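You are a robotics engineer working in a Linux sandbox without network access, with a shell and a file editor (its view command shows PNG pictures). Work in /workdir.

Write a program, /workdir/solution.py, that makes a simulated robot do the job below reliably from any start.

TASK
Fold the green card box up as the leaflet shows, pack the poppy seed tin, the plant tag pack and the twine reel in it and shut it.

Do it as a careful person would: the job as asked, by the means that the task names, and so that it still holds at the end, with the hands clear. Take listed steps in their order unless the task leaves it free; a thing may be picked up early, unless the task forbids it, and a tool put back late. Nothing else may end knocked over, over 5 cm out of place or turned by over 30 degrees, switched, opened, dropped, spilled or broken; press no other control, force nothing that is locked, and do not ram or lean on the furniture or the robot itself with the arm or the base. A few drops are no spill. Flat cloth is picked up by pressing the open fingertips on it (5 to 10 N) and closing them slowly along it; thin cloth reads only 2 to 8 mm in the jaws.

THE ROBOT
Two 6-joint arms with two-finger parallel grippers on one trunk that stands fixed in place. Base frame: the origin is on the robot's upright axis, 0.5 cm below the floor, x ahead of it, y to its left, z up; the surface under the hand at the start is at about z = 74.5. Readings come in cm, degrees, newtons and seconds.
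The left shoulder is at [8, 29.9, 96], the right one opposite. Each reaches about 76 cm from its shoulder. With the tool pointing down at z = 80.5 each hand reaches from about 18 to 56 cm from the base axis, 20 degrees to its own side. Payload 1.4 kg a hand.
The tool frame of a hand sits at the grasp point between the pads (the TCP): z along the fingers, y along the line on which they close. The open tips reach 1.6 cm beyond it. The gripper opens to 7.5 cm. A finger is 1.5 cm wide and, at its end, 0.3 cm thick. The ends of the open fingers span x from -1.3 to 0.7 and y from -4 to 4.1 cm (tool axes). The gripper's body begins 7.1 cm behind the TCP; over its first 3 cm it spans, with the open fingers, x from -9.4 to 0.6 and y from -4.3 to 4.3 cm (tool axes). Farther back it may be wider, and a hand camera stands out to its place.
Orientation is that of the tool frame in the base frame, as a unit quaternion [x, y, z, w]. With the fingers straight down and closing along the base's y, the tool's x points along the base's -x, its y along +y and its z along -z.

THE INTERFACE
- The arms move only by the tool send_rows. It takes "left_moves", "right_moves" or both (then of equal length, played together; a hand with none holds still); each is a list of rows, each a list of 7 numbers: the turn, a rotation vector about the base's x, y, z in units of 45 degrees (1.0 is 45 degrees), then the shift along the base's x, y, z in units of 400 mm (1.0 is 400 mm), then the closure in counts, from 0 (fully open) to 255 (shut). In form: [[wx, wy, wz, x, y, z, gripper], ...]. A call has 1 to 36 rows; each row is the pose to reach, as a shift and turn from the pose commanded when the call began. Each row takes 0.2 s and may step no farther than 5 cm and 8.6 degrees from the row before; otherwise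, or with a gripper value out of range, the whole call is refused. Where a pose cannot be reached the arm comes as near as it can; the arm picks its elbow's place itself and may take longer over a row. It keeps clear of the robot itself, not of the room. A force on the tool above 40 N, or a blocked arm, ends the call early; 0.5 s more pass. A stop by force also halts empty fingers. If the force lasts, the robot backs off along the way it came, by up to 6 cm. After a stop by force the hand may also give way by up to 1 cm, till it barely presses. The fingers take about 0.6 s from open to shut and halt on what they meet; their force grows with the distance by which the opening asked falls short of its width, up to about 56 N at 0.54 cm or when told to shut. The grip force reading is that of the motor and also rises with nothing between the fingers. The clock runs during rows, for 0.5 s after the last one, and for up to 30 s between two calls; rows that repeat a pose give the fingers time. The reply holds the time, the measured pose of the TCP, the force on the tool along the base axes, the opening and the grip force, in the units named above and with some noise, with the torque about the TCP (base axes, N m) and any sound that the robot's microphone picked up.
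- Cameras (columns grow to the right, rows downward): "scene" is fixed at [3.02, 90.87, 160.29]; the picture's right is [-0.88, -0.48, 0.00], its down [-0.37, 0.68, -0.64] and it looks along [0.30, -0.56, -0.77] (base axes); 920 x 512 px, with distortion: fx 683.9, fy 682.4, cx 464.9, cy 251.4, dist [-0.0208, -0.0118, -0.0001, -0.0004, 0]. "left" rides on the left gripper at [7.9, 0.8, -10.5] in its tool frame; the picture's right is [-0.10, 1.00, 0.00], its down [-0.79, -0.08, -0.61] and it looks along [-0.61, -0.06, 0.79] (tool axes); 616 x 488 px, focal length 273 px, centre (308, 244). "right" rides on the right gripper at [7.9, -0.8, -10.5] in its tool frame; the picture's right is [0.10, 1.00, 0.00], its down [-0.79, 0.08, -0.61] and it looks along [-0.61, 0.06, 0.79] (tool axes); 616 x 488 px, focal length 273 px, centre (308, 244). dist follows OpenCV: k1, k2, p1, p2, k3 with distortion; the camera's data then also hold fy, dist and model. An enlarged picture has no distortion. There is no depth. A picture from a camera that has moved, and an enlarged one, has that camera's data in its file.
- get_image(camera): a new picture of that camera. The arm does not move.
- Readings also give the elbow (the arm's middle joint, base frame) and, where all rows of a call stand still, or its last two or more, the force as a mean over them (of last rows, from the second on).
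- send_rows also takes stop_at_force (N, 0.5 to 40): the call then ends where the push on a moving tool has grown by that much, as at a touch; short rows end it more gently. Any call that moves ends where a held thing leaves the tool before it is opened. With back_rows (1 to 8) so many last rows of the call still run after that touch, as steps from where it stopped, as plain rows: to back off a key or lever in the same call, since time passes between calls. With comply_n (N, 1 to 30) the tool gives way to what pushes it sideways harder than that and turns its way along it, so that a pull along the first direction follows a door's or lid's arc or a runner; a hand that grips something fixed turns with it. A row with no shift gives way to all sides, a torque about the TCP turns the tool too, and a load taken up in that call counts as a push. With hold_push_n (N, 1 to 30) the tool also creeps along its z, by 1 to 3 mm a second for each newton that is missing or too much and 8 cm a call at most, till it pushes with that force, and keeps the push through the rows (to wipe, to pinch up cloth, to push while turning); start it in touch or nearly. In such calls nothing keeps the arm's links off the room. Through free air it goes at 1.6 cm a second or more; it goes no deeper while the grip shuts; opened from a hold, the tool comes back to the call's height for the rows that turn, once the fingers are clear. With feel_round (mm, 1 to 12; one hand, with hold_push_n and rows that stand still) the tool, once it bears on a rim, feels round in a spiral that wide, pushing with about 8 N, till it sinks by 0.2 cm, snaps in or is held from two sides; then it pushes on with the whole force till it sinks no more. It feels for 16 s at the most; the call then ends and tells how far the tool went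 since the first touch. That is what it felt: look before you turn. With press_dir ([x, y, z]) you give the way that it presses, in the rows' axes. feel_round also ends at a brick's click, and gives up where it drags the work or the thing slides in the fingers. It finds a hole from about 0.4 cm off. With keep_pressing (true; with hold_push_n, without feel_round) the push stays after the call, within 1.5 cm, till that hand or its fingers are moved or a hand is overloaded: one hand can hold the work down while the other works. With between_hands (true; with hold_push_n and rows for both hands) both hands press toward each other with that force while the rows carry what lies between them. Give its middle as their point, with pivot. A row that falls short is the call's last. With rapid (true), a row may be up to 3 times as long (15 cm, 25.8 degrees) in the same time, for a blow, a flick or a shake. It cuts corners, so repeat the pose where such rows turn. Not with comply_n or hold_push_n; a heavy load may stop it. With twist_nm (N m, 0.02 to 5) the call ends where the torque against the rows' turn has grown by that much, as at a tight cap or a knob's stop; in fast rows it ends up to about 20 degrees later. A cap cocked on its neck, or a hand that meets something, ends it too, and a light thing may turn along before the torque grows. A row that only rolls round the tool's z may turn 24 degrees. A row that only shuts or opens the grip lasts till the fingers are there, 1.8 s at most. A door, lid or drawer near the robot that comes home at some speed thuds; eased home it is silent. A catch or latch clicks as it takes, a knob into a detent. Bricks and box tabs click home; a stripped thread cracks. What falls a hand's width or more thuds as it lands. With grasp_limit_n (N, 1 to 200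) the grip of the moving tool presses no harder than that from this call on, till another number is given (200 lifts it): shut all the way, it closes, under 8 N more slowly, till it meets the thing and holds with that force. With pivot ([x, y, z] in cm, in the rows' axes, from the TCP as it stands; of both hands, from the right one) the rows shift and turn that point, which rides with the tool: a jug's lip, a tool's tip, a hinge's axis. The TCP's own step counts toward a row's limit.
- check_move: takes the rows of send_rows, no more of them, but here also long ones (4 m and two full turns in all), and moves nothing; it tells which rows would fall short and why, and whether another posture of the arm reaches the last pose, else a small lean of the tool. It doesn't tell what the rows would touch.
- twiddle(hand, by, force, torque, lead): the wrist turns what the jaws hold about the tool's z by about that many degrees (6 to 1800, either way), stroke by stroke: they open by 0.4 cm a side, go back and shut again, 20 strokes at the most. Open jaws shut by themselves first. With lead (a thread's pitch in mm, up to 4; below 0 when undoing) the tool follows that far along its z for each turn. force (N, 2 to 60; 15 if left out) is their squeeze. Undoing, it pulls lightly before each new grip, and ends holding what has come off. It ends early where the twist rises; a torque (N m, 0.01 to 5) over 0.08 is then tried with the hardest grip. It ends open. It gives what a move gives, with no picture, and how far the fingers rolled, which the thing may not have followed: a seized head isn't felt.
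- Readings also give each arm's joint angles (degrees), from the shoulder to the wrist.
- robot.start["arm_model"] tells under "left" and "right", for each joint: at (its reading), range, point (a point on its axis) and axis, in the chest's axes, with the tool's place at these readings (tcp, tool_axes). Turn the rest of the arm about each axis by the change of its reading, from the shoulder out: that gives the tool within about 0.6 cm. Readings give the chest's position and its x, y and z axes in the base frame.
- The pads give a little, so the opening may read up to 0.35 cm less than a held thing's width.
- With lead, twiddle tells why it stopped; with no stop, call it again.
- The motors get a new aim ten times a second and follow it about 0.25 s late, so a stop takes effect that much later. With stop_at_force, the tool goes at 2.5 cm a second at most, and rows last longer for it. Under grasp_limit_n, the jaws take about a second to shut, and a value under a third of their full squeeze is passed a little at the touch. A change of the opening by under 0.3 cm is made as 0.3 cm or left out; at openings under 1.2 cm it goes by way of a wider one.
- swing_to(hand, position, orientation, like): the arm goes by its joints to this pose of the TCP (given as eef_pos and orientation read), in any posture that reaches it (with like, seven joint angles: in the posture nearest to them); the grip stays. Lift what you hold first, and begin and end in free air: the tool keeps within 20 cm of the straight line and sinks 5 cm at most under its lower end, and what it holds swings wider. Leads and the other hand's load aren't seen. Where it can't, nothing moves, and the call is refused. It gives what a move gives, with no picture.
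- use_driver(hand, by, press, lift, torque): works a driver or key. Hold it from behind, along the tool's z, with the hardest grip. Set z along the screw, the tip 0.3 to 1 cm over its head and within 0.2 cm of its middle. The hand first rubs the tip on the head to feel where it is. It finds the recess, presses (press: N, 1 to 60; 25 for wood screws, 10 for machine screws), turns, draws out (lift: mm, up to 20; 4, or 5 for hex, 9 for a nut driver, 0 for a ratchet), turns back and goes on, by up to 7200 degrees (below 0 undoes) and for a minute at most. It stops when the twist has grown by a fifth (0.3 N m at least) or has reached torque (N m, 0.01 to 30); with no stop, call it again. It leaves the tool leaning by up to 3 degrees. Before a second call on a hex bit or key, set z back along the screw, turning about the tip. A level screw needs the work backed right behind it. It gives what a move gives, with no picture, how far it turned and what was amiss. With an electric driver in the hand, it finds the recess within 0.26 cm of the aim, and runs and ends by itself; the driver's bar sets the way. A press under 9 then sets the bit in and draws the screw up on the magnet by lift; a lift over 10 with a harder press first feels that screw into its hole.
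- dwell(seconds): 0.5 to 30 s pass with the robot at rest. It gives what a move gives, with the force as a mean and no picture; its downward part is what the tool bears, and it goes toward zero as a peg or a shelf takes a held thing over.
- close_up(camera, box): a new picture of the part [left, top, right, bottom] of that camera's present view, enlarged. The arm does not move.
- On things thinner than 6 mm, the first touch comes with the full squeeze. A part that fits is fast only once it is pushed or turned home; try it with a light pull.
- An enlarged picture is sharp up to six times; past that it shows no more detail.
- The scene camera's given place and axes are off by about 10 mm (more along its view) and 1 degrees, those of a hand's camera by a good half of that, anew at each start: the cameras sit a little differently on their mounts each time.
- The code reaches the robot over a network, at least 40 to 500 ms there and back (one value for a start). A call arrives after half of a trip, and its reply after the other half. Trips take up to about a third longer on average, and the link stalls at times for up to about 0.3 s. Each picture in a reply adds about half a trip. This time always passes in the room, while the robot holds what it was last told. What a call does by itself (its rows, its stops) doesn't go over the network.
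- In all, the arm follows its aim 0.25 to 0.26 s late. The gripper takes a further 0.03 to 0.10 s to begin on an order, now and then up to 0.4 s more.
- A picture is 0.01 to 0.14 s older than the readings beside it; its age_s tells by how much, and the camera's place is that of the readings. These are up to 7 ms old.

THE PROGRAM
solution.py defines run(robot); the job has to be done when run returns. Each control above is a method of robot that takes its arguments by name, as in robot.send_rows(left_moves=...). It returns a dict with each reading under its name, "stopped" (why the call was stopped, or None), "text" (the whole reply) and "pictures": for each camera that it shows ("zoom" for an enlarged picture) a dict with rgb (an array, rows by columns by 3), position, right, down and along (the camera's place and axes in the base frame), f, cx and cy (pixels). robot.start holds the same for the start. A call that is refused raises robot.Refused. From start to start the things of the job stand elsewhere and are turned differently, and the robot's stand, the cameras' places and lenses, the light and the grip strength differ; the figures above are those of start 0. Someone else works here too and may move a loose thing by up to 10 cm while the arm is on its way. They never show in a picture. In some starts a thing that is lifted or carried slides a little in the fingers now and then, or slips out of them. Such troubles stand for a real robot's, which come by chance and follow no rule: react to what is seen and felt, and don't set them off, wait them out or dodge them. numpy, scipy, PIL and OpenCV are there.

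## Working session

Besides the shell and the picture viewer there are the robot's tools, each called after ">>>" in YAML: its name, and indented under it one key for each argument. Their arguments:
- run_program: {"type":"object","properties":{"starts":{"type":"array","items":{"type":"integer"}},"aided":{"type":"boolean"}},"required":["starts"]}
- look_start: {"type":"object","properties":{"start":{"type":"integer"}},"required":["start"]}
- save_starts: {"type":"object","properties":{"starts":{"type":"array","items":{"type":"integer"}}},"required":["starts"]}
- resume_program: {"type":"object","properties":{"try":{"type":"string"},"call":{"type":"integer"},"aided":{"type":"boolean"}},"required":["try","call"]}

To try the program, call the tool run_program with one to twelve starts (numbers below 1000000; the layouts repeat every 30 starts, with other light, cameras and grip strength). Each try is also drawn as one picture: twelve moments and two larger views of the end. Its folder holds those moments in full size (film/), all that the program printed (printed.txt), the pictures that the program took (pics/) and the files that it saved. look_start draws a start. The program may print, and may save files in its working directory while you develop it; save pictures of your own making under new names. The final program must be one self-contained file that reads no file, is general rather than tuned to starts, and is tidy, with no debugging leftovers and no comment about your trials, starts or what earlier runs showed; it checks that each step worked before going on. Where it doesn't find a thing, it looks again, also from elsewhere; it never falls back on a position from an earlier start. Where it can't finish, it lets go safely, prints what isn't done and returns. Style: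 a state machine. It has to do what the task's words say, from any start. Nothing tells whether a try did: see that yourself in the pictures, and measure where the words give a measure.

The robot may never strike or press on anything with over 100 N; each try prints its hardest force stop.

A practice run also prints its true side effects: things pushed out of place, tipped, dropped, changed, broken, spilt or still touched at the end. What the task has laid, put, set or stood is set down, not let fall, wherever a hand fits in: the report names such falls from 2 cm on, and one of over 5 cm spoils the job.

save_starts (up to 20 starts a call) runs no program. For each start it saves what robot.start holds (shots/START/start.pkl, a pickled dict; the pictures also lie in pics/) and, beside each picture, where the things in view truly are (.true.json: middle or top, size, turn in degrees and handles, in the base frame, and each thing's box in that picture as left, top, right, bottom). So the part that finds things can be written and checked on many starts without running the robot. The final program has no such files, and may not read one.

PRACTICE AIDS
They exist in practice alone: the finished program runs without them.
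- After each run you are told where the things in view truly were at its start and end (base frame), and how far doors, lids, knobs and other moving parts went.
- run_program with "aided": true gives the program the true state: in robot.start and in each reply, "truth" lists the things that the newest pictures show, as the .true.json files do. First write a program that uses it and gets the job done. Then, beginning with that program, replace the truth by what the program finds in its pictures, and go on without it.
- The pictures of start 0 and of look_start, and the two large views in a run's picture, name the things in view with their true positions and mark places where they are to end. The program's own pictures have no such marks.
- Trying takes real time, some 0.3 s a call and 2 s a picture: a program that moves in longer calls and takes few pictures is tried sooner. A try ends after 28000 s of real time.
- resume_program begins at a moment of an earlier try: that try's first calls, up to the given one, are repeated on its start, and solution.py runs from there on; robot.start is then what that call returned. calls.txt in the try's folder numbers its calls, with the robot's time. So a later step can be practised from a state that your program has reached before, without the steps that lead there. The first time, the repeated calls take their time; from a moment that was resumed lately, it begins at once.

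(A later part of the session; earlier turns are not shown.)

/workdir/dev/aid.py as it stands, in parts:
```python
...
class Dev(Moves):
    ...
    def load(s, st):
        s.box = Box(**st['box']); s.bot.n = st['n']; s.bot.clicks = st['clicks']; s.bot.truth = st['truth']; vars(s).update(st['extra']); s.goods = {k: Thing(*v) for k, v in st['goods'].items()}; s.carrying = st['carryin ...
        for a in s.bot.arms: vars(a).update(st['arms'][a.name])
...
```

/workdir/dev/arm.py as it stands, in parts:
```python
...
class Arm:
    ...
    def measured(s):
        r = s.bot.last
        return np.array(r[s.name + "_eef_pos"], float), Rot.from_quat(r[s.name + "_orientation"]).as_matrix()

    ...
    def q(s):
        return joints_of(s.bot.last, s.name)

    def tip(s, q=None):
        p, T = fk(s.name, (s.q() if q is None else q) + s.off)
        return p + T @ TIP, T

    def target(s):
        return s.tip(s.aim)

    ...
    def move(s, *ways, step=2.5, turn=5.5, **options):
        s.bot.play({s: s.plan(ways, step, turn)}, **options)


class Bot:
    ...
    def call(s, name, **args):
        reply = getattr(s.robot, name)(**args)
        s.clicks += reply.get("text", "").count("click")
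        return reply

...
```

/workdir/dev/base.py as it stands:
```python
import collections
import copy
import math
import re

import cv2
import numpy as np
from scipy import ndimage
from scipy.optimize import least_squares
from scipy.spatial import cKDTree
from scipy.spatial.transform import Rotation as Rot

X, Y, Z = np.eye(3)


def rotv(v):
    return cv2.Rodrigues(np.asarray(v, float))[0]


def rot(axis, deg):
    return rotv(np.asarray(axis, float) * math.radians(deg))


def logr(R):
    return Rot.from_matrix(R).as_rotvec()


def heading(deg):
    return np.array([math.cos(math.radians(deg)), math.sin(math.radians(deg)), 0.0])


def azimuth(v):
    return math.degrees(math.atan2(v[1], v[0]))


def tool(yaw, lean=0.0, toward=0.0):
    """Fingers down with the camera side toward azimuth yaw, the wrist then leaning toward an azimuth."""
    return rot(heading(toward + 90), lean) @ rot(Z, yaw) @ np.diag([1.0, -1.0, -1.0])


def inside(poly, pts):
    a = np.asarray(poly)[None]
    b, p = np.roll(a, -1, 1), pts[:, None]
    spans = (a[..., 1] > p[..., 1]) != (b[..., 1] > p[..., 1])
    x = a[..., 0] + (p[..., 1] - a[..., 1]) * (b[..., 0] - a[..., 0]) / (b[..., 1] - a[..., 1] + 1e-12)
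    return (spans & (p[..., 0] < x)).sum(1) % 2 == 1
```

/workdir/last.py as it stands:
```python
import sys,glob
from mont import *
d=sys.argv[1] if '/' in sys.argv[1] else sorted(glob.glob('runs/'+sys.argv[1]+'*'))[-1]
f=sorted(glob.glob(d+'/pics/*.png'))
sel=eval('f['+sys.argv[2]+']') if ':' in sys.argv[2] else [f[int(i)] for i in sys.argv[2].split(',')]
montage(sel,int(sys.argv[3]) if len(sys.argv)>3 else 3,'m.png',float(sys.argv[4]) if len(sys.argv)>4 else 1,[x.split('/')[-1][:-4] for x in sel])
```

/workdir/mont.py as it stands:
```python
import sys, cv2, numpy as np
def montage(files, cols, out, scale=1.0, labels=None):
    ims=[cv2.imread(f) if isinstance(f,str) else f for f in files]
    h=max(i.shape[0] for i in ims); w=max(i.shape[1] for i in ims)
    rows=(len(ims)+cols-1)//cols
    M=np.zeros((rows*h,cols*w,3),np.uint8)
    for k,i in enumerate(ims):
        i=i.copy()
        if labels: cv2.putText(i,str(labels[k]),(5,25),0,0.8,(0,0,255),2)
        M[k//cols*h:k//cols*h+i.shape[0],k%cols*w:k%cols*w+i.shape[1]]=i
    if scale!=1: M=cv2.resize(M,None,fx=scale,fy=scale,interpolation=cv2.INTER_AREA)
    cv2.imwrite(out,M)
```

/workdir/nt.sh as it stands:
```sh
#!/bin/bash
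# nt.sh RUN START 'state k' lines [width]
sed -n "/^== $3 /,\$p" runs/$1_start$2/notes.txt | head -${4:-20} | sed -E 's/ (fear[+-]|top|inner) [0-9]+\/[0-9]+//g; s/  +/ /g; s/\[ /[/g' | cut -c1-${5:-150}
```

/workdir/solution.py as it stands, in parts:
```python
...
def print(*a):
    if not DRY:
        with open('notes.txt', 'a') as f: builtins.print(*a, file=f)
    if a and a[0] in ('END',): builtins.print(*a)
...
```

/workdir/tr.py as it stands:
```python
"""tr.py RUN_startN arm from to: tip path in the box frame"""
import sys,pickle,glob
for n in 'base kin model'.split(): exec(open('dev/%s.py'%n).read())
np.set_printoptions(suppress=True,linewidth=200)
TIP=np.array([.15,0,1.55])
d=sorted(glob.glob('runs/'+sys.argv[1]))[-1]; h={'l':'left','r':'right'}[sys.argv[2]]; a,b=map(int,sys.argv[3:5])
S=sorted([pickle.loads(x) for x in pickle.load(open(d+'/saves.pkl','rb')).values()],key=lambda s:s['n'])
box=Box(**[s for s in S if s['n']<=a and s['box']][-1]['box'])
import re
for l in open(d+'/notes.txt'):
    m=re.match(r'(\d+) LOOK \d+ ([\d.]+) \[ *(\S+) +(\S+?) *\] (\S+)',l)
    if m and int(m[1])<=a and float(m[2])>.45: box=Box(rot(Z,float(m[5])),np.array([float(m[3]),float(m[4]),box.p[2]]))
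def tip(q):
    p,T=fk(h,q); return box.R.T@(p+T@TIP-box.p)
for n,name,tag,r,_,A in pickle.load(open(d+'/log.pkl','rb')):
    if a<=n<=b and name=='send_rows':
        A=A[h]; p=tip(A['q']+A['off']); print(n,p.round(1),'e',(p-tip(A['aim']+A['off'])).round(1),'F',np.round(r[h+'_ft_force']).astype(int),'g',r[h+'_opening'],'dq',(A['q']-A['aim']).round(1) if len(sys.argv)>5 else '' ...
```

```bash
cd /workdir; cat dev/base.py dev/kin.py dev/model.py dev/see.py dev/arm.py > solution.py; cat >> solution.py <<'E'

def run(robot):
    np.set_printoptions(suppress=True)
    bot = Bot(robot)
    for arm in bot.arms:
        A = dict(p=np.array([36, 25. * arm.side, 90]), R=tool(150 * arm.side, 20, 120 * arm.side)); B = dict(p=np.array([40, 30. * arm.side, 86]), R=tool(170 * arm.side, 10, 150 * arm.side))
        def loop(tag):
            for w in (B, A):
                arm.move(w, rest=1); print(arm.name, tag, (arm.tip()[0] - arm.target()[0]).round(2), (arm.q() - arm.aim).round(1))
        arm.move(A); loop('before')
        for like in (dict(like=[float(a) for a in bot.last[arm.name + '_joint angles']]), {}):
            try:
                bot.last = bot.call('swing_to', hand=arm.name, position=[*map(float, arm.cmd[0])], orientation=[*map(float, Rot.from_matrix(arm.cmd[1]).as_quat())], **like)
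                print([l for l in bot.last['text'].split('\n') if not l.startswith(('left_', 'right_', 'chest'))], (arm.measured()[0] - arm.cmd[0]).round(2))
            except robot.Refused as e: print('refused', e)
            loop('after')
E
```

```text
(no output)
```

>>> run_program:
  starts: [19]
  aided: true

```text
start 19: the program ran to its end; ended at 39 s after 32 calls; force stops 0; side effects: none; picture: runs/094_start19/film.png
truly, at the start (base frame, cm): green card box middle [34.8, 25.5, 74.8], turned -97.0 degrees; green card box inside top [35.0, 25.5, 74.9], turned -97.0 degrees; plant tag pack middle [31.1, -2.6, 75.9], turned -81.0 degrees; twine reel middle [39.6, -1.8, 76.0], turned -85.0 degrees; moisture meter middle [20.1, -56.2, 91.7], turned 95.0 degrees; green card box left side middle [36.3, 37.4, 74.8], turned to 0.0 degrees (shut 90.0, open 0.0); green card box front wall middle [25.9, 26.6, 74.8], turned to -0.0 degrees (shut 90.0, open 0.0); green card box back wall middle [43.8, 24.4, 74.8], turned to -0.0 degrees (shut 90.0, open 0.0); green card box wall top middle [23.2, 26.9, 74.8], turned to -0.0 degrees (shut 90.0, open 0.0); green card box left front ear middle [27.1, 38.5, 74.8], turned to -0.0 degrees (shut 90.0, open 0.0); green card box left back ear middle [45.2, 36.4, 74.8], turned to 0.0 degrees (shut 90.0, open 0.0); green card box inner wall middle [20.6, 27.2, 74.8], turned to 0.0 degrees (shut 90.0, open 0.0); green card box right side middle [33.4, 13.6, 74.8], turned to 0.0 degrees (shut 90.0, open 0.0); seedling tray middle [47.3, -58.2, 94.3], turned 95.0 degrees; green card box right front ear middle [24.2, 14.7, 74.8], turned to -0.0 degrees (shut 90.0, open 0.0); green card box right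 back ear middle [42.3, 12.5, 74.8], turned to 0.0 degrees (shut 90.0, open 0.0)
truly, at the end (base frame, cm): green card box middle [34.8, 25.5, 74.8], turned -97.0 degrees; poppy seed tin middle [22.7, -3.3, 76.0], turned -85.0 degrees; green card box inside top [35.0, 25.5, 74.9], turned -97.0 degrees; plant tag pack middle [31.1, -2.6, 75.9], turned -81.0 degrees; twine reel middle [39.6, -1.8, 76.0], turned -85.0 degrees; green card box back wall middle [43.8, 24.4, 74.8], turned to -0.0 degrees (shut 90.0, open 0.0); green card box front wall middle [25.9, 26.6, 74.8], turned to -0.0 degrees (shut 90.0, open 0.0); green card box left side middle [36.3, 37.4, 74.8], turned to 0.0 degrees (shut 90.0, open 0.0); green card box right side middle [33.4, 13.6, 74.8], turned to 0.0 degrees (shut 90.0, open 0.0); green card box wall top middle [23.2, 26.9, 74.8], turned to -0.0 degrees (shut 90.0, open 0.0); green card box left back ear middle [45.2, 36.4, 74.8], turned to 0.0 degrees (shut 90.0, open 0.0); green card box right back ear middle [42.3, 12.5, 74.8], turned to 0.0 degrees (shut 90.0, open 0.0); green card box inner wall middle [20.6, 27.2, 74.8], turned to 0.0 degrees (shut 90.0, open 0.0); green card box left front ear middle [27.1, 38.5, 74.8], turned to -0.0 degrees (shut 90.0, open 0.0); green card box right front ear middle [24.2, 14.7, 74.8], turned to -0.0 degrees (shut 90.0, open 0.0); green card box lid middle [52.2, 23.4, 74.8], turned to -0.0 degrees (shut 90.0, open 0.0)
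truly, parts that move: green card box left side turns from 90 (shut) to 0 (open) degrees: 0 at the start, 0 to 0 on the way, 0 at the end; green card box front wall turns from 90 (shut) to 0 (open) degrees: -0 at the start, -0 to -0 on the way, -0 at the end; green card box back wall turns from 90 (shut) to 0 (open) degrees: -0 at the start, -0 to -0 on the way, -0 at the end; green card box wall top turns from 90 (shut) to 0 (open) degrees: -0 at the start, -0 to -0 on the way, -0 at the end; green card box left front ear turns from 90 (shut) to 0 (open) degrees: -0 at the start, -0 to -0 on the way, -0 at the end; green card box left back ear turns from 90 (shut) to 0 (open) degrees: 0 at the start, 0 to 0 on the way, 0 at the end; green card box inner wall turns from 90 (shut) to 0 (open) degrees: 0 at the start, 0 to 0 on the way, 0 at the end; green card box right side turns from 90 (shut) to 0 (open) degrees: 0 at the start, 0 to 0 on the way, 0 at the end
left before [-0.03 -0.15 -0.13] [ 0.2  0.1  0.2 -0.2 -0.   0.2]
left before [0.06 0.06 0.18] [-0.  -0.2 -0.2  0.2  0.1  0. ]
['time_s: 8.4'] [ 0.49  0.29 -0.28]
left after [ 0.2  -0.15 -0.03] [ 0.1  0.3 -0.3 -0.1 -0.2  0.1]
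left after [0.18 0.22 0.37] [-0.1 -0.2 -0.7  0.6  0.4 -0.2]
['time_s: 14.3'] [ 0.42  0.31 -0.19]
left after [ 0.28 -0.21 -0.1 ] [ 0.3  0.7 -0.7  0.1 -0.   0.2]
left after [0.09 0.09 0.14] [-0.  -0.3  0.  -0.1  0.2  0. ]
right before [0.33 0.13 0.05] [ 0.2  0.5 -0.8  0.2 -0.   0. ]
right before [ 0.23 -0.19  0.06] [-0.1  0.2 -0.4 -0.   0.4  0.1]
['time_s: 27.7'] [ 0.55 -0.36 -0.35]
right after [ 0.01 -0.09 -0.18] [-0.3  0.2  0.2 -0.3 -0.3 -0.3]
right after [ 0.01 -0.19  0.26] [-0.1 -0.4 -0.2  0.4  0.3 -0.2]
['time_s: 33.7'] [ 0.47 -0.38 -0.13]
right after [ 0.3   0.12 -0.01] [ 0.1  0.4 -0.5 -0.1 -0.1  0.2]
right after [ 0.23 -0.15  0.04] [-0.1 -0.  -0.1 -0.3  0.2 -0.2]
```

```bash
cd /workdir; ./nt.sh 093 12 'front_wall 1' 20 170; ./nt.sh 093 58 'front_wall 1' 24 170; python3 tr.py 093_start58 r 280 295;  python3 tr.py 093_start12 r 316 327
```

```text
== front_wall 1 282 t 360.6
294 clamp l [4.1 6.9 0.2] e [-0.4 -0.3 -0.5] F [1 3 24] g 5.3 fear- 85 inner 6 top 7 front 79 side- 71 fear+ 89 back 0 side+ 92 bear+ 4 box (44.3, 11.4, -3.0, 0)
304 roll r [-5.3 -5.1 2.9] e [0.2 0.2 0.9] F [-3 -3 12] g 2.73 fear- 90 inner 40 top 98 front 90 side- 90 fear+ 90 side+ 90 bear+ 1
TEXT 306 ['stopped in row 3 (right hand): left']
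308 low r [-5.6 -5.5 0.9] e [-0.1 -0.2 -1.1] F [1 0 8] g 2.73 inner 58
310 squeeze r [-6.4 -5.4 1. ] e [-0.1 -0.1 0.4] F [1 -2 11] g 0.85 inner 109 top 71 side- 88 side+ 88
314 stroke r [-6.5 -5.9 0.5] e [-0.2 -0.6 0.2] F [-1 -1 25] g 0.85
322 stroke r [-6.8 -6.1 0. ] e [-0.5 -0.8 -0.3] F [-3 -4 29] g 0.88 inner 106 top 75 side- 89 side+ 89
TEXT 326 ['stopped in row 3 (right hand): the force on the tool passed its limit at 40 N (the readings are from after the stop)']
FAIL front_wall 326 Trouble('stopped in row 3 (right hand): the force on the tool passed its limit at 40 N (the readings are from after the stop); the commanded pose is n
== recover 1 326 t 410.2
343 LOOK 11 0.82 [43.8 12.6] -1 err [0.2 0.2] -0.0 front 89/90
== front_wall 2 343 t 428.7
TEXT 349 ['heard: click, click']
349 press r [-3.8 -2.7 2.9] e [-0.1 0.2 -0.3] F [1 2 13] g 0.0 inner 98 top 81 box (44.4, 11.4, -3.0, 0)
351 press r [-4.1 -3.1 2.5] e [-0.4 -0.2 -0.7] F [4 1 20] g 0.0 inner 96 top 83 front 89
364 LOOK 12 0.76 [43.8 12.5] -1 err [0.2 0.1] -0.1 front 89/89
== front_wall 3 364 t 457.1
== left_back_ear 1 364 t 457.1
368 pinch l [-0.1 -10. 1.8] e [-0.1 -0.2 -0.7] F [3 -2 4] g 0.2 inner 92 top 87 box (44.3, 11.2, -3.0, 0)
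== front_wall 1 290 t 382.6
TEXT 294 ['stopped in row 14 (right hand): the force on the tool passed its limit at 48 N (the readings are from after the stop)']
FAIL front_wall 294 Trouble('stopped in row 14 (right hand): the force on the tool passed its limit at 48 N (the readings are from after the stop); the commanded pose is 
== recover 1 294 t 393.2
311 LOOK 11 0.71 [43.3 1. ] -3 err [-0. 0.2] -0.3 front 24/23 inner -4/0
== front_wall 2 311 t 413.4
323 clamp l [3. 6.7 -0.1] e [-1.5 -0.5 -0.9] F [3 4 25] g 5.7 top 7 inner 6 front 77 fear- 85 fear+ 89 side- 73 side+ 92 back 0 bear+ 1 box (43.4, -0.6, -6.0, 0)
TEXT 333 ['stopped in row 13 (right hand): left']
335 roll r [-5.3 -5.2 2.3] e [0.2 0.1 0.3] F [-3 -1 8] g 2.62 top 98 inner 49 front 90 fear- 90 fear+ 90 side- 90 side+ 90
337 low r [-5.6 -5.5 1.2] e [-0.1 -0.2 -0.8] F [0 1 6] g 2.62 inner 58
339 squeeze r [-6.3 -5.4 1.1] e [-0. -0.1 0.5] F [-1 -2 16] g 0.83 top 71 inner 110 box (43.4, -0.6, -5.0, 0)
TEXT 341 ['heard: click, click']
343 stroke r [-6.4 -5.6 0.4] e [-0.1 -0.3 0.1] F [-2 -2 24] g 0.96 top 80 inner 100
355 press r [-3.7 -3.1 3.1] e [0. -0.2 -0.1] F [2 -1 12] g 0.0 inner 99 box (43.4, -0.6, -6.0, 0)
357 press r [-3.9 -3.4 2.7] e [-0.2 -0.5 -0.5] F [6 -1 20] g 0.0 top 89 inner 90 front 89
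370 LOOK 12 0.63 [43.4 1. ] -3 err [0.1 0.2] -0.4 front 90/89
== front_wall 3 370 t 485.8
== left_back_ear 1 370 t 485.8
374 pinch l [-0.6 -9.5 1.6] e [-0.6 0.3 -0.9] F [-2 1 4] g 0.26 top 94 inner 86 side- 92 box (43.4, -0.3, -6.0, 1)
384 LOOK 13 0.67 [36. 2.4] -1 err [0.1 0.1] -0.6 bear+ 1/1
404 ear l [3.6 7.2 1.8] e [0. 0.2 -0.5] F [3 -3 -1] g 0.0 bear+ 160 box (35.9, 1.0, -4.0, 0)
410 LOOK 14 0.59 [36.2 1.8] -1 err [0.3 -0.5] -0.2 bear+ 94/94
== left_back_ear 2 410 t 544.8
== right_back_ear 1 410 t 544.8
282 [-12.5 -33.8  21.5] e [ 0.  -0.3  0.3] F [1 0 1] g 7.23 dq  
284 [-12.5 -33.8  21.5] e [ 0.  -0.3  0.3] F [2 0 1] g 7.23 dq  
286 [-12.5 -33.8  21.5] e [ 0.  -0.3  0.3] F [2 0 0] g 7.23 dq  
288 [ -3.  -23.2  18.1] e [ 0.2 -0.1  0.1] F [0 0 2] g 7.23 dq  
292 [ -3.  -23.2  18.1] e [ 0.2 -0.1  0.1] F [0 0 1] g 7.23 dq  
294 [-20.7  -6.    0.3] e [-0.8 -1.   0. ] F [-2 -2  6] g 3.04 dq  stopped in row 14 (right hand): the force on the tool passed its limit at 48 N (the readings are from after the stop); the commanded pose is now the measured one
316 [-6.3 -5.4  1. ] e [-0.1 -0.   0.7] F [-2 -3 13] g 0.85 dq  
318 [-6.3 -5.3  1.2] e [-0.1 -0.  -0.3] F [-1  0  0] g 0.88 dq  
320 [-6.4 -5.4  1.2] e [-0.1 -0.  -0.3] F [-1  1  0] g 0.88 dq  
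322 [-6.8 -6.2  0. ] e [-0.5 -0.8 -0.3] F [-3 -4 29] g 0.88 dq  
324 [-6.3 -5.5  1. ] e [-0.1 -0.2  0.7] F [-3 -5 14] g 0.88 dq  
326 [-6.4 -5.4  0.6] e [-0.1 -0.1 -0.9] F [ 0 -2  4] g 1.27 dq  stopped in row 3 (right hand): the force on the tool passed its limit at 40 N (the readings are from after the stop); the commanded pose is now the measured one
```

```bash
cd /workdir; python3 tr.py 093_start12 r 284 303; python3 tr.py 093_start58 r 312 322; grep -n "^29[2-5] \|^ *29[2-5]\b" runs/093_start58/calls.txt | cut -c1-200; sed -n '/front_crease 1/,/front_wall 1/p' runs/093_start58/notes.txt | cut -c1-150
```

```text
284 [ -3.1 -23.   17.9] e [ 0.1 -0.1 -0.1] F [-2 -1  0] g 7.5 dq  
286 [-19.7  -5.8   0.4] e [-0.4 -0.5  0.1] F [ 0 -1  3] g 3.0 dq  
288 [-16.6  -4.8   2.4] e [-0.3  0.6  0.5] F [-4 -1 -1] g 0.0 dq  
290 [-10.9  -4.8   7.5] e [0.7 0.5 0.2] F [-5 -2  1] g 0.0 dq  
292 [-7.9 -5.1  8.6] e [0.3 0.2 0. ] F [-5 -2  0] g 0.03 dq  
294 [-8.1 -5.2  8.7] e [0.1 0.1 0.1] F [-5 -1  0] g 0.03 dq  
296 [-6.6 -5.2  8.5] e [-0.1  0.1  0.1] F [-9 -4  2] g 2.62 dq  
298 [-6.  -5.2  7.4] e [-0.3  0.1  0.2] F [-5 -2  6] g 4.2 dq  
300 [-5.7 -5.2  5.4] e [-0.5  0.1  0.2] F [-1  0  7] g 5.15 dq  
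302 [-5.7 -5.2  5.3] e [-0.5  0.1  0. ] F [-1  0  8] g 5.15 dq  
313 [ -2.7 -23.4  17.9] e [ 0.1 -0.3 -0.1] F [-3  0 -1] g 7.49 dq  
315 [-20.1  -6.3   0.3] e [-0.7 -0.9  0. ] F [-3 -5 17] g 3.3 dq  
317 [-16.5  -5.    2.3] e [-0.2  0.3  0.4] F [-3 -1 -1] g 0.0 dq  
319 [-11.3  -5.1   7.3] e [ 0.3  0.2 -0. ] F [-5 -1  0] g 0.0 dq  
321 [-8.3 -5.3  8.3] e [-0.1  0.1 -0.3] F [-5  0 -1] g 0.0 dq  
292:292 389.1 s send_rows
293:293 389.3 s check_move
294:294 393.2 s send_rows
295:295 394.4 s dwell
== front_crease 1 271 t 350.3
277 pinch l [-4.2  9.7  1.2] e [-0.  -0.1 -0.4] F [ 3 -2  2] g 0.19 fear- 70 side- 82 side+ 84 box (43.5, -0.6, -4.0, 0)
279 tilt l [-7.7 10.3  2.9] e [-1.3  0.5  0. ] F [-1  2 11] g 0.19 top 1 front 48 fear- 75 fear+ 82 side- 76 back -1 box (39.5, 0.4, -5.0, 48)
290 LOOK 10 0.74 [43.3  1. ] -3 err [-0.1  0.3] -0.5 front 24/23
== front_crease 2 290 t 382.6
== front_wall 1 290 t 382.6
```

```bash
cd /workdir; cat > mv.py <<'E'
"""mv.py RUN_startN: when things other than the box moved"""
import sys,pickle,glob,numpy as np
d=sorted(glob.glob('runs/'+sys.argv[1]))[-1]; last={}
for n,name,tag,r,_,A in pickle.load(open(d+'/log.pkl','rb')):
    for t in r.get('truth') or []:
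        if 'card box' in t['name'] or 'centre' not in t: continue
        c=np.array(t['centre'])
        if t['name'] in last and np.linalg.norm(c-last[t['name']][0])>.35: print(last[t['name']][1],'->',n,tag,t['name'],last[t['name']][0],c,t.get('yaw'))
        if t['name'] not in last and len(sys.argv)>2: print(n,t['name'],c,t.get('size'),t.get('yaw'))
        last[t['name']]=(c if t['name'] not in last or np.linalg.norm(c-last[t['name']][0])>.35 else last[t['name']][0],n)
E
python3 mv.py 093_start37 1 | head -30; grep TRAY runs/093_start37/notes.txt
```

```text
1 poppy seed tin [41.1 -3.1 75.6] [4.9, 4.9, 2.0] -86.0
1 plant tag pack [49.  -2.5 75.5] [7.2, 3.3, 1.8] -82.0
1 twine reel [56.9 -1.9 75.7] [4.3, 4.3, 2.1] -86.0
1 moisture meter [ 34.9 -56.4  91.3] [21.8, 4.5, 2.0] 94.0
1 copper watering jug [ 14.2 -64.3  96.5] [14.9, 10.0, 12.5] -66.0
7 goods tray [49.  -2.5 74.8] [11.5, 24.2, 1.2] -86.0
13 seed box leaflet [75.5 60.2 87.5] [42.0, 19.3, 26.5] -100.0
509 -> 511 right_wing poppy seed tin [41.1 -3.1 75.6] [43.5 -4.8 75.6] -87.0
567 -> 569 pack_tin poppy seed tin [43.5 -4.8 75.6] [44.1 -5.3 75.6] -86.0
567 -> 569 pack_tin plant tag pack [49.  -2.5 75.5] [49.4 -2.9 75.5] -81.0
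567 -> 569 pack_tin twine reel [56.9 -1.9 75.7] [57.3 -2.2 75.7] -85.0
567 -> 569 pack_tin goods tray [49.  -2.5 74.8] [49.4 -2.9 74.8] -85.0
569 -> 571 pack_tin poppy seed tin [44.1 -5.3 75.6] [44.8 -6.  75.6] -84.0
569 -> 571 pack_tin plant tag pack [49.4 -2.9 75.5] [50.2 -2.7 75.5] -82.0
569 -> 571 pack_tin twine reel [57.3 -2.2 75.7] [58.1 -2.1 75.7] -86.0
569 -> 571 pack_tin goods tray [49.4 -2.9 74.8] [50.3 -2.5 74.8] -86.0
571 -> 573 pack_tin poppy seed tin [44.8 -6.  75.6] [36.5  0.2 80. ] -83.0
571 -> 573 pack_tin plant tag pack [50.2 -2.7 75.5] [50.  -2.2 75.5] -83.0
571 -> 573 pack_tin goods tray [50.3 -2.5 74.8] [50.1 -2.  74.8] -88.0
573 -> 575 pack_tin poppy seed tin [36.5  0.2 80. ] [36.9 21.4 77.2] -86.0
575 -> 577 pack_tin poppy seed tin [36.9 21.4 77.2] [37.  21.5 75.5] -86.0
610 -> 612 pack_tags plant tag pack [50.  -2.2 75.5] [51.  -1.9 75.5] -85.0
610 -> 612 pack_tags twine reel [58.1 -2.1 75.7] [58.4 -1.6 75.7] -88.0
610 -> 612 pack_tags goods tray [50.1 -2.  74.8] [50.8 -1.8 74.8] -88.0
612 -> 614 pack_tags plant tag pack [51.  -1.9 75.5] [37.1  0.  81.1] -85.0
614 -> 616 pack_tags plant tag pack [37.1  0.  81.1] [32.8 15.3 77.9] -90.0
616 -> 618 pack_tags plant tag pack [32.8 15.3 77.9] [32.7 15.1 75.4] -90.0
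648 -> 650 pack_reel twine reel [58.4 -1.6 75.7] [58.7 -1.4 75.7] -88.0
648 -> 650 pack_reel goods tray [50.8 -1.8 74.8] [51.1 -1.6 74.8] -88.0
650 -> 652 pack_reel goods tray [51.1 -1.6 74.8] [51.6 -1.7 74.8] -89.0
TRAY -2.1 -1.5
TRAY -2.5 -2.0
```

```bash
cd /workdir; python3 mv.py 093_start37 1 | grep -i swap; grep -l "swap tray" shots/*/*/*.true.json shots/*/*.true.json 2>/dev/null | head -40; ls runs/093_start37 runs/093_start37/film
```

```text
runs/093_start37:
calls.txt
film
film.png
log.pkl
looks.pkl
notes.txt
pics
printed.txt
saves.pkl
solution.py

runs/093_start37/film:
00_0s.png
01_45s.png
02_87s.png
03_152s.png
04_239s.png
05_373s.png
06_517s.png
07_727s.png
08_900s.png
09_1111s.png
10_1286s.png
11_1568s.png
```

View /workdir/runs/093_start37/film.png

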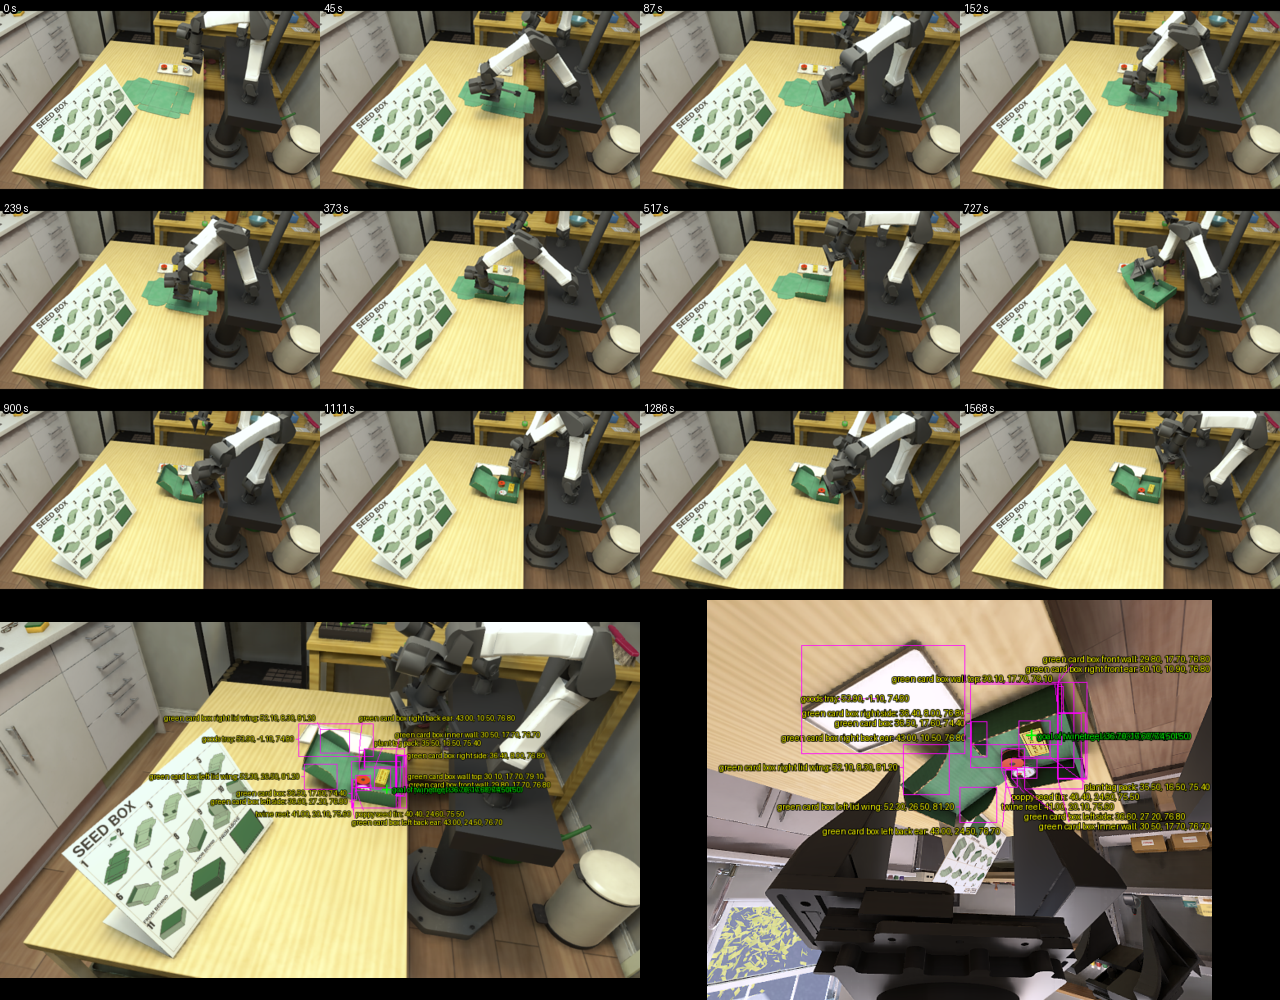

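```bash
cd /workdir; for s in 37 58 0 12 18 27; do echo "# $s"; grep -E "GRIP| land | grip | put |FAIL pack" runs/093_start$s/notes.txt | sed -E 's/ (fear|bear|side|wing|top|inner|front|back|tuck|lid|box)[+-]? .*//; s/  +/ /g; s/\[ /[/g' | awk '/GRIP/{printf "\n%s %s %s|",$2,$3,$4;next} /land|grip/{printf " %s %s %s %s F%s%s%s g%s |",$2,$8,$9,$10,$12,","$13,","$14,$16} /FAIL/{printf "%s",$0}'; echo; python3 mv.py 093_start$s | grep tray | tail -1; done; python3 tr.py 093_start37 l 644 656; python3 tr.py 093_start37 r 644 656
```

```text
# 37

left 15 1.6| land [-0.6 -0.8 1.3] F[-4,3,7] g7.47 | grip [0.3 -1.6 1.4] F[-4,3,3] g4.83 |
right 15 1.8| land [0.2 -0.5 0. FF,[-5,-3 gg | grip [0.8 0.1 0.1] F[-1,-1,1] g3.24 |
right 30 1.8| land [-0. -0.5 0.1] F[-7,-4,2] g6.87 | grip [0.2 -0.2 0.2] F[-4,-2,2] g4.23 |
757 -> 759 shut_lid goods tray [53.3 -2.1 74.8] [53.9 -1.1 74.8] -95.0
# 58

right 20 1.8| land e [-0.6 -0.8 FF,[-1,-7 gg | grip [-1.5 -0.2 0.6] F[-4,-3,22] g4.8 |
right 5 1.8|FAIL pack_tags 616 Trouble('the plant tag pack is no longer where it was')
right 5 1.8| land [-0.2 -0.4 0. FF,[-1,0 gg | grip [-0.2 -0.4 0. FF,[0,1 gg |
right 15 1.8| land [-0.2 -0.5 0.1] F[-1,-1,3] g7.04 | grip [-0.1 -0.5 0.1] F[-1,0,2] g4.45 |
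682 -> 684 pack_reel goods tray [ 37.4 -20.6  75.4] [ 37.9 -20.6  75.4] -93.0
# 0

left 10 1.8| land [-0.4 0.3 1.2] F[-2,7,11] g7.49 | grip [-0.8 -0.1 1.2] F[-2,3,8] g4.76 |
left 0 1.8| land [-0.6 -0.2 0.4] F[-1,0,5] g6.34 | grip [-0.5 -0.2 0.5] F[-1,-1,4] g3.82 |
left 10 1.8| land [-0.1 0.2 0.5] F[-4,5,5] g7.07 | grip [-0. -0.2 0.6] F[-2,3,3] g4.42 |
635 -> 637 pack_reel goods tray [35.4 -6.2 75. ] [36.6 -6.3 75. ] -82.0
# 12

right 25 1.8| land [0.1 -0.3 0.1] F[-4,-4,8] g7.47 | grip [0.3 0.1 0.2] F[-2,-2,3] g5.1 |
right 5 1.8| land [-0.1 -0.2 0.1] F[-1,-1,4] g6.3 | grip [-0.3 -0.3 0.1] F[-1,-2,2] g3.4 |
right 20 1.8| land [0. -0.5 0.3] F[-6,-3,4] g6.8 | grip [0.6 0. 0.3] F[-4,-2,2] g4.12 |
649 -> 651 pack_reel goods tray [44.5 -8.8 74.1] [45.3 -8.7 74.1] -90.0
# 18

right 20 1.8| land [-0.9 -1.2 0.8] F[-2,-6,21] g7.49 | grip [-1.5 -0.4 0.8] F[-5,-4,20] g4.65 |
right 5 1.8| land [-0.4 -0.5 0.1] F[-2,-1,6] g6.3 | grip [-0.3 -0.4 0.1] F[-2,-1,4] g3.74 |
right 20 1.8| land [-0.4 -0.9 0.2] F[-5,-2,6] g6.93 | grip [0.1 -0.6 0.2] F[-1,-2,3] g4.23 |
797 -> 799 pack_reel goods tray [ 40.4 -18.8  75.5] [ 40.8 -18.5  75.5] -86.0
# 27

right 20 1.8| land e [-0.7 -1. FF,[-4,-5 gg | grip e [-1.3 -0.5 FF,[-3,-3 gg |
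right 5 1.8| land [-0.3 -0.4 -0. FF,[0,0 gg | grip [-0.4 -0.5 -0. FF,[-1,-1 gg |
right 15 1.8| land [-0.5 -0.6 0. FF,[-5,-2 gg | grip [-0.3 -0.6 0.1] F[-3,-1,4] g4.69 |
662 -> 664 pack_reel goods tray [ 43.2 -21.1  75.1] [ 43.7 -21.1  75.1] -94.0
645 [-5.5 15.5 21.7] e [-0.4 -0.   0. ] F [ 0  0 -1] g 7.29 dq  
648 [-5.5 15.5 21.7] e [-0.4 -0.   0. ] F [ 0  1 -3] g 7.29 dq  
650 [-5.5 15.4 21.7] e [-0.4 -0.1  0. ] F [ 0  1 -2] g 7.29 dq  
652 [-5.5 15.4 21.7] e [-0.4 -0.1  0. ] F [-2  2 -2] g 7.29 dq  
654 [-5.5 15.4 21.7] e [-0.4 -0.1  0. ] F [ 0  0 -2] g 7.29 dq  
656 [-5.5 15.4 21.7] e [-0.4 -0.1  0. ] F [ 1  1 -1] g 7.29 dq  
645 [ 21.1 -21.    6.3] e [ 0.  -0.1 -0.1] F [ 0 -1  1] g 7.26 dq  
648 [ 22.6 -19.8   2.8] e [ 0.1 -0.3 -0.1] F [-6 -3  1] g 6.87 dq  
650 [ 23.5 -18.8   0.4] e [-0.  -0.5  0.1] F [-7 -4  2] g 6.87 dq  
652 [ 23.7 -18.5   0.5] e [ 0.2 -0.2  0.2] F [-4 -2  2] g 4.23 dq  
654 [  2.  -17.2   6.2] e [ 0.  -0.2 -0.4] F [ 3  2 -1] g 4.17 dq  
656 [ 3.8 -4.3  3.1] e [ 0.  -0.2 -0.2] F [0 0 2] g 4.17 dq  
```

```bash
cd /workdir; python3 mv.py 093_start37 | grep tray | tail -4; for s in 58 0 12 18 27; do python3 mv.py 093_start$s 1 | grep tray | sed -n '1p;$p'; done; sed -n '/^== shut_lid 1/,$p' runs/093_start37/notes.txt | grep -E "^7[45]" | cut -c1-150; python3 - <<'E'
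import pickle
log=pickle.load(open('runs/093_start18/log.pkl','rb'))
print([t for e in log[:20] for t in e[3].get('truth') or [] if 'goods tray' in t['name'] or 'tin' in t['name']][-2:])
E
python3 last.py 093_start18 -1,-1 1 0.1; grep -n -B3 -A3 "^[0-9]* land" runs/093_start18/notes.txt | head -8 | cut -c1-150
```

```text
648 -> 650 pack_reel goods tray [50.8 -1.8 74.8] [51.1 -1.6 74.8] -88.0
650 -> 652 pack_reel goods tray [51.1 -1.6 74.8] [51.6 -1.7 74.8] -89.0
687 -> 751 press_home goods tray [51.6 -1.7 74.8] [53.3 -2.1 74.8] -90.0
757 -> 759 shut_lid goods tray [53.3 -2.1 74.8] [53.9 -1.1 74.8] -95.0
1 goods tray [ 36.7 -20.7  75.4] [11.7, 26.2, 1.1] -92.0
682 -> 684 pack_reel goods tray [ 37.4 -20.6  75.4] [ 37.9 -20.6  75.4] -93.0
1 goods tray [33.9 -5.9 75. ] [12.4, 25.6, 1.1] -83.0
635 -> 637 pack_reel goods tray [35.4 -6.2 75. ] [36.6 -6.3 75. ] -82.0
1 goods tray [42.4 -9.4 74.1] [12.1, 26.7, 1.2] -90.0
649 -> 651 pack_reel goods tray [44.5 -8.8 74.1] [45.3 -8.7 74.1] -90.0
1 goods tray [ 39.7 -19.   75.5] [12.3, 24.6, 1.3] -86.0
797 -> 799 pack_reel goods tray [ 40.4 -18.8  75.5] [ 40.8 -18.5  75.5] -86.0
1 goods tray [ 42.  -21.2  75.1] [12.8, 24.5, 1.2] -94.0
662 -> 664 pack_reel goods tray [ 43.2 -21.1  75.1] [ 43.7 -21.1  75.1] -94.0
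740 out l [-6.3  0.1  7.4] e [-0.4 -0.4 -0.3] F [-1  0 -2] g 7.5 box (31.0, 11.0, 9.0, 17)
746 LOOK 28 0.23 [50.5 12.1] -96 err [17.4  2.6] -108.9 fear- 83/90 top 72/94 inner 97/86 back 90/33 lid 70/-1 tuck 87/73
753 LOOK 29 0.50 [32.9  9.8] 12 err [-0.2  0.2] -0.9 fear+ 97/90 fear- 85/90 top 80/94 inner 99/86 back -1/33 lid 51/-1 tuck 87/73
757 pinch l [-0.3 -9.6  1.7] e [-0.3 -0.1 -0.8] F [-1  1  1] g 0.21 bear- 85 back 33 bear+ 87 lid -1 box (32.6, 10.4, 13.0, 1)
[{'name': 'poppy seed tin', 'centre': [31.7, -19.6, 76.2], 'size': [4.8, 4.8, 1.8], 'yaw': -86.0, 'tilt': 0, 'foot_top_z': [75.3, 77.2]}, {'name': 'goods tray', 'centre': [39.7, -19.0, 75.5], 'size': [12.3, 24.6, 1.3], 'yaw': -86.0, 'tilt': 0, 'foot_top_z': [74.9, 76.2]}]
137-686 GOODS [1.  2.9]  tin [ -3.5 -30.1] e[-0.1 -0.3] pack [  4.5 -29.4] e[-0.1 -0.3]
138-GRIP right 20 1.8 yaw -114 1.7 yaw -156 [2.9 4.5 0.3]
139-691 GOODS [1.  2.2]  tin [ -3.7 -30. ] e[-0.4 -0.2]
140:695 land r [ -4.3 -30.6   1.1] e [-0.9 -1.2  0.8] F [-2 -6 21] g 7.49 back 30 box (35.3, 10.0, -1.0, 0)
141-697 grip r [ -4.9 -29.8   1.1] e [-1.5 -0.4  0.8] F [-5 -4 20] g 4.65
142-703 put r [2.8 4.6 1.8] e [-0.1 -0.1  1.5] F [-1 -2  7] g 4.38 side+ 91 bear+ 86 box (36.0, 10.4, -4.0, 0)
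143-713 LOOK 29 0.55 [36.2 10.3] -5 err [ 0.2 -0.1] -0.8 bear+ 92/86 bear- 99/94 front 84/89 top 77/89 inner 101/90
--
```

```bash
cd /workdir; cat > /tmp/t.py <<'E'
import sys,pickle,glob,numpy as np,re
for s in sys.argv[2:]:
    d='runs/%s_start%s'%(sys.argv[1],s); last=None; notes={int(l.split()[0]):l.split()[1] for l in open(d+'/notes.txt') if re.match(r'\d+ (land|grip|put)',l)}; out=[]
    for n,name,tag,r,_,A in pickle.load(open(d+'/log.pkl','rb')):
        for t in r.get('truth') or []:
            if t['name']=='goods tray':
                c=np.array([*t['centre'][:2],t['yaw']])
                if last is not None and np.linalg.norm((c-last)[:2])>.15: out.append('%s/%s(%.1f,%.1f)'%(tag[5:],notes.get(n) or ('lift' if notes.get(n-2)=='grip' else n),*(c-last)[:2]))
                last=c
    print(s,*out)
E
python3 /tmp/t.py 093 37 58 0 12 18 27; ls runs/093_start18/pics | awk -F_ '$1>=60 && $1<=66' | tr '\n' ' '; python3 - <<'E'
import pickle
log=pickle.load(open('runs/093_start18/log.pkl','rb'))
print([i for i,e in enumerate([e for e in log if e[1]=='get_image']) if e[0]==691], sum(e[1]=='get_image' for e in log))
E
```

```text
37 tin/land(0.4,-0.4) tin/grip(0.9,0.4) tin/lift(-0.2,0.5) tags/grip(0.7,0.2) reel/land(0.3,0.2) reel/grip(0.5,-0.1) _home/751(1.7,-0.4) lid/759(0.6,1.0)
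58 tin/grip(0.3,0.1) tin/lift(0.2,0.0) tags/grip(0.2,-0.1) tags/lift(0.2,0.0) reel/grip(0.3,0.0)
0 tin/land(0.2,-0.2) tin/grip(0.9,-0.1) tags/grip(0.4,0.1) reel/grip(1.2,-0.1)
12 tin/land(0.3,0.3) tin/grip(0.5,0.1) tags/grip(1.0,0.0) reel/land(0.2,0.2) reel/grip(0.8,0.1)
18 tin/grip(0.7,0.2) tin/lift(0.2,0.0) tags/grip(-0.2,0.1) reel/grip(0.3,0.2)
27 tin/grip(0.5,0.1) tags/grip(0.6,0.0) reel/grip(0.4,0.0)
063_right.json 063_right.png 066_right.json 066_right.png [88] 166
```

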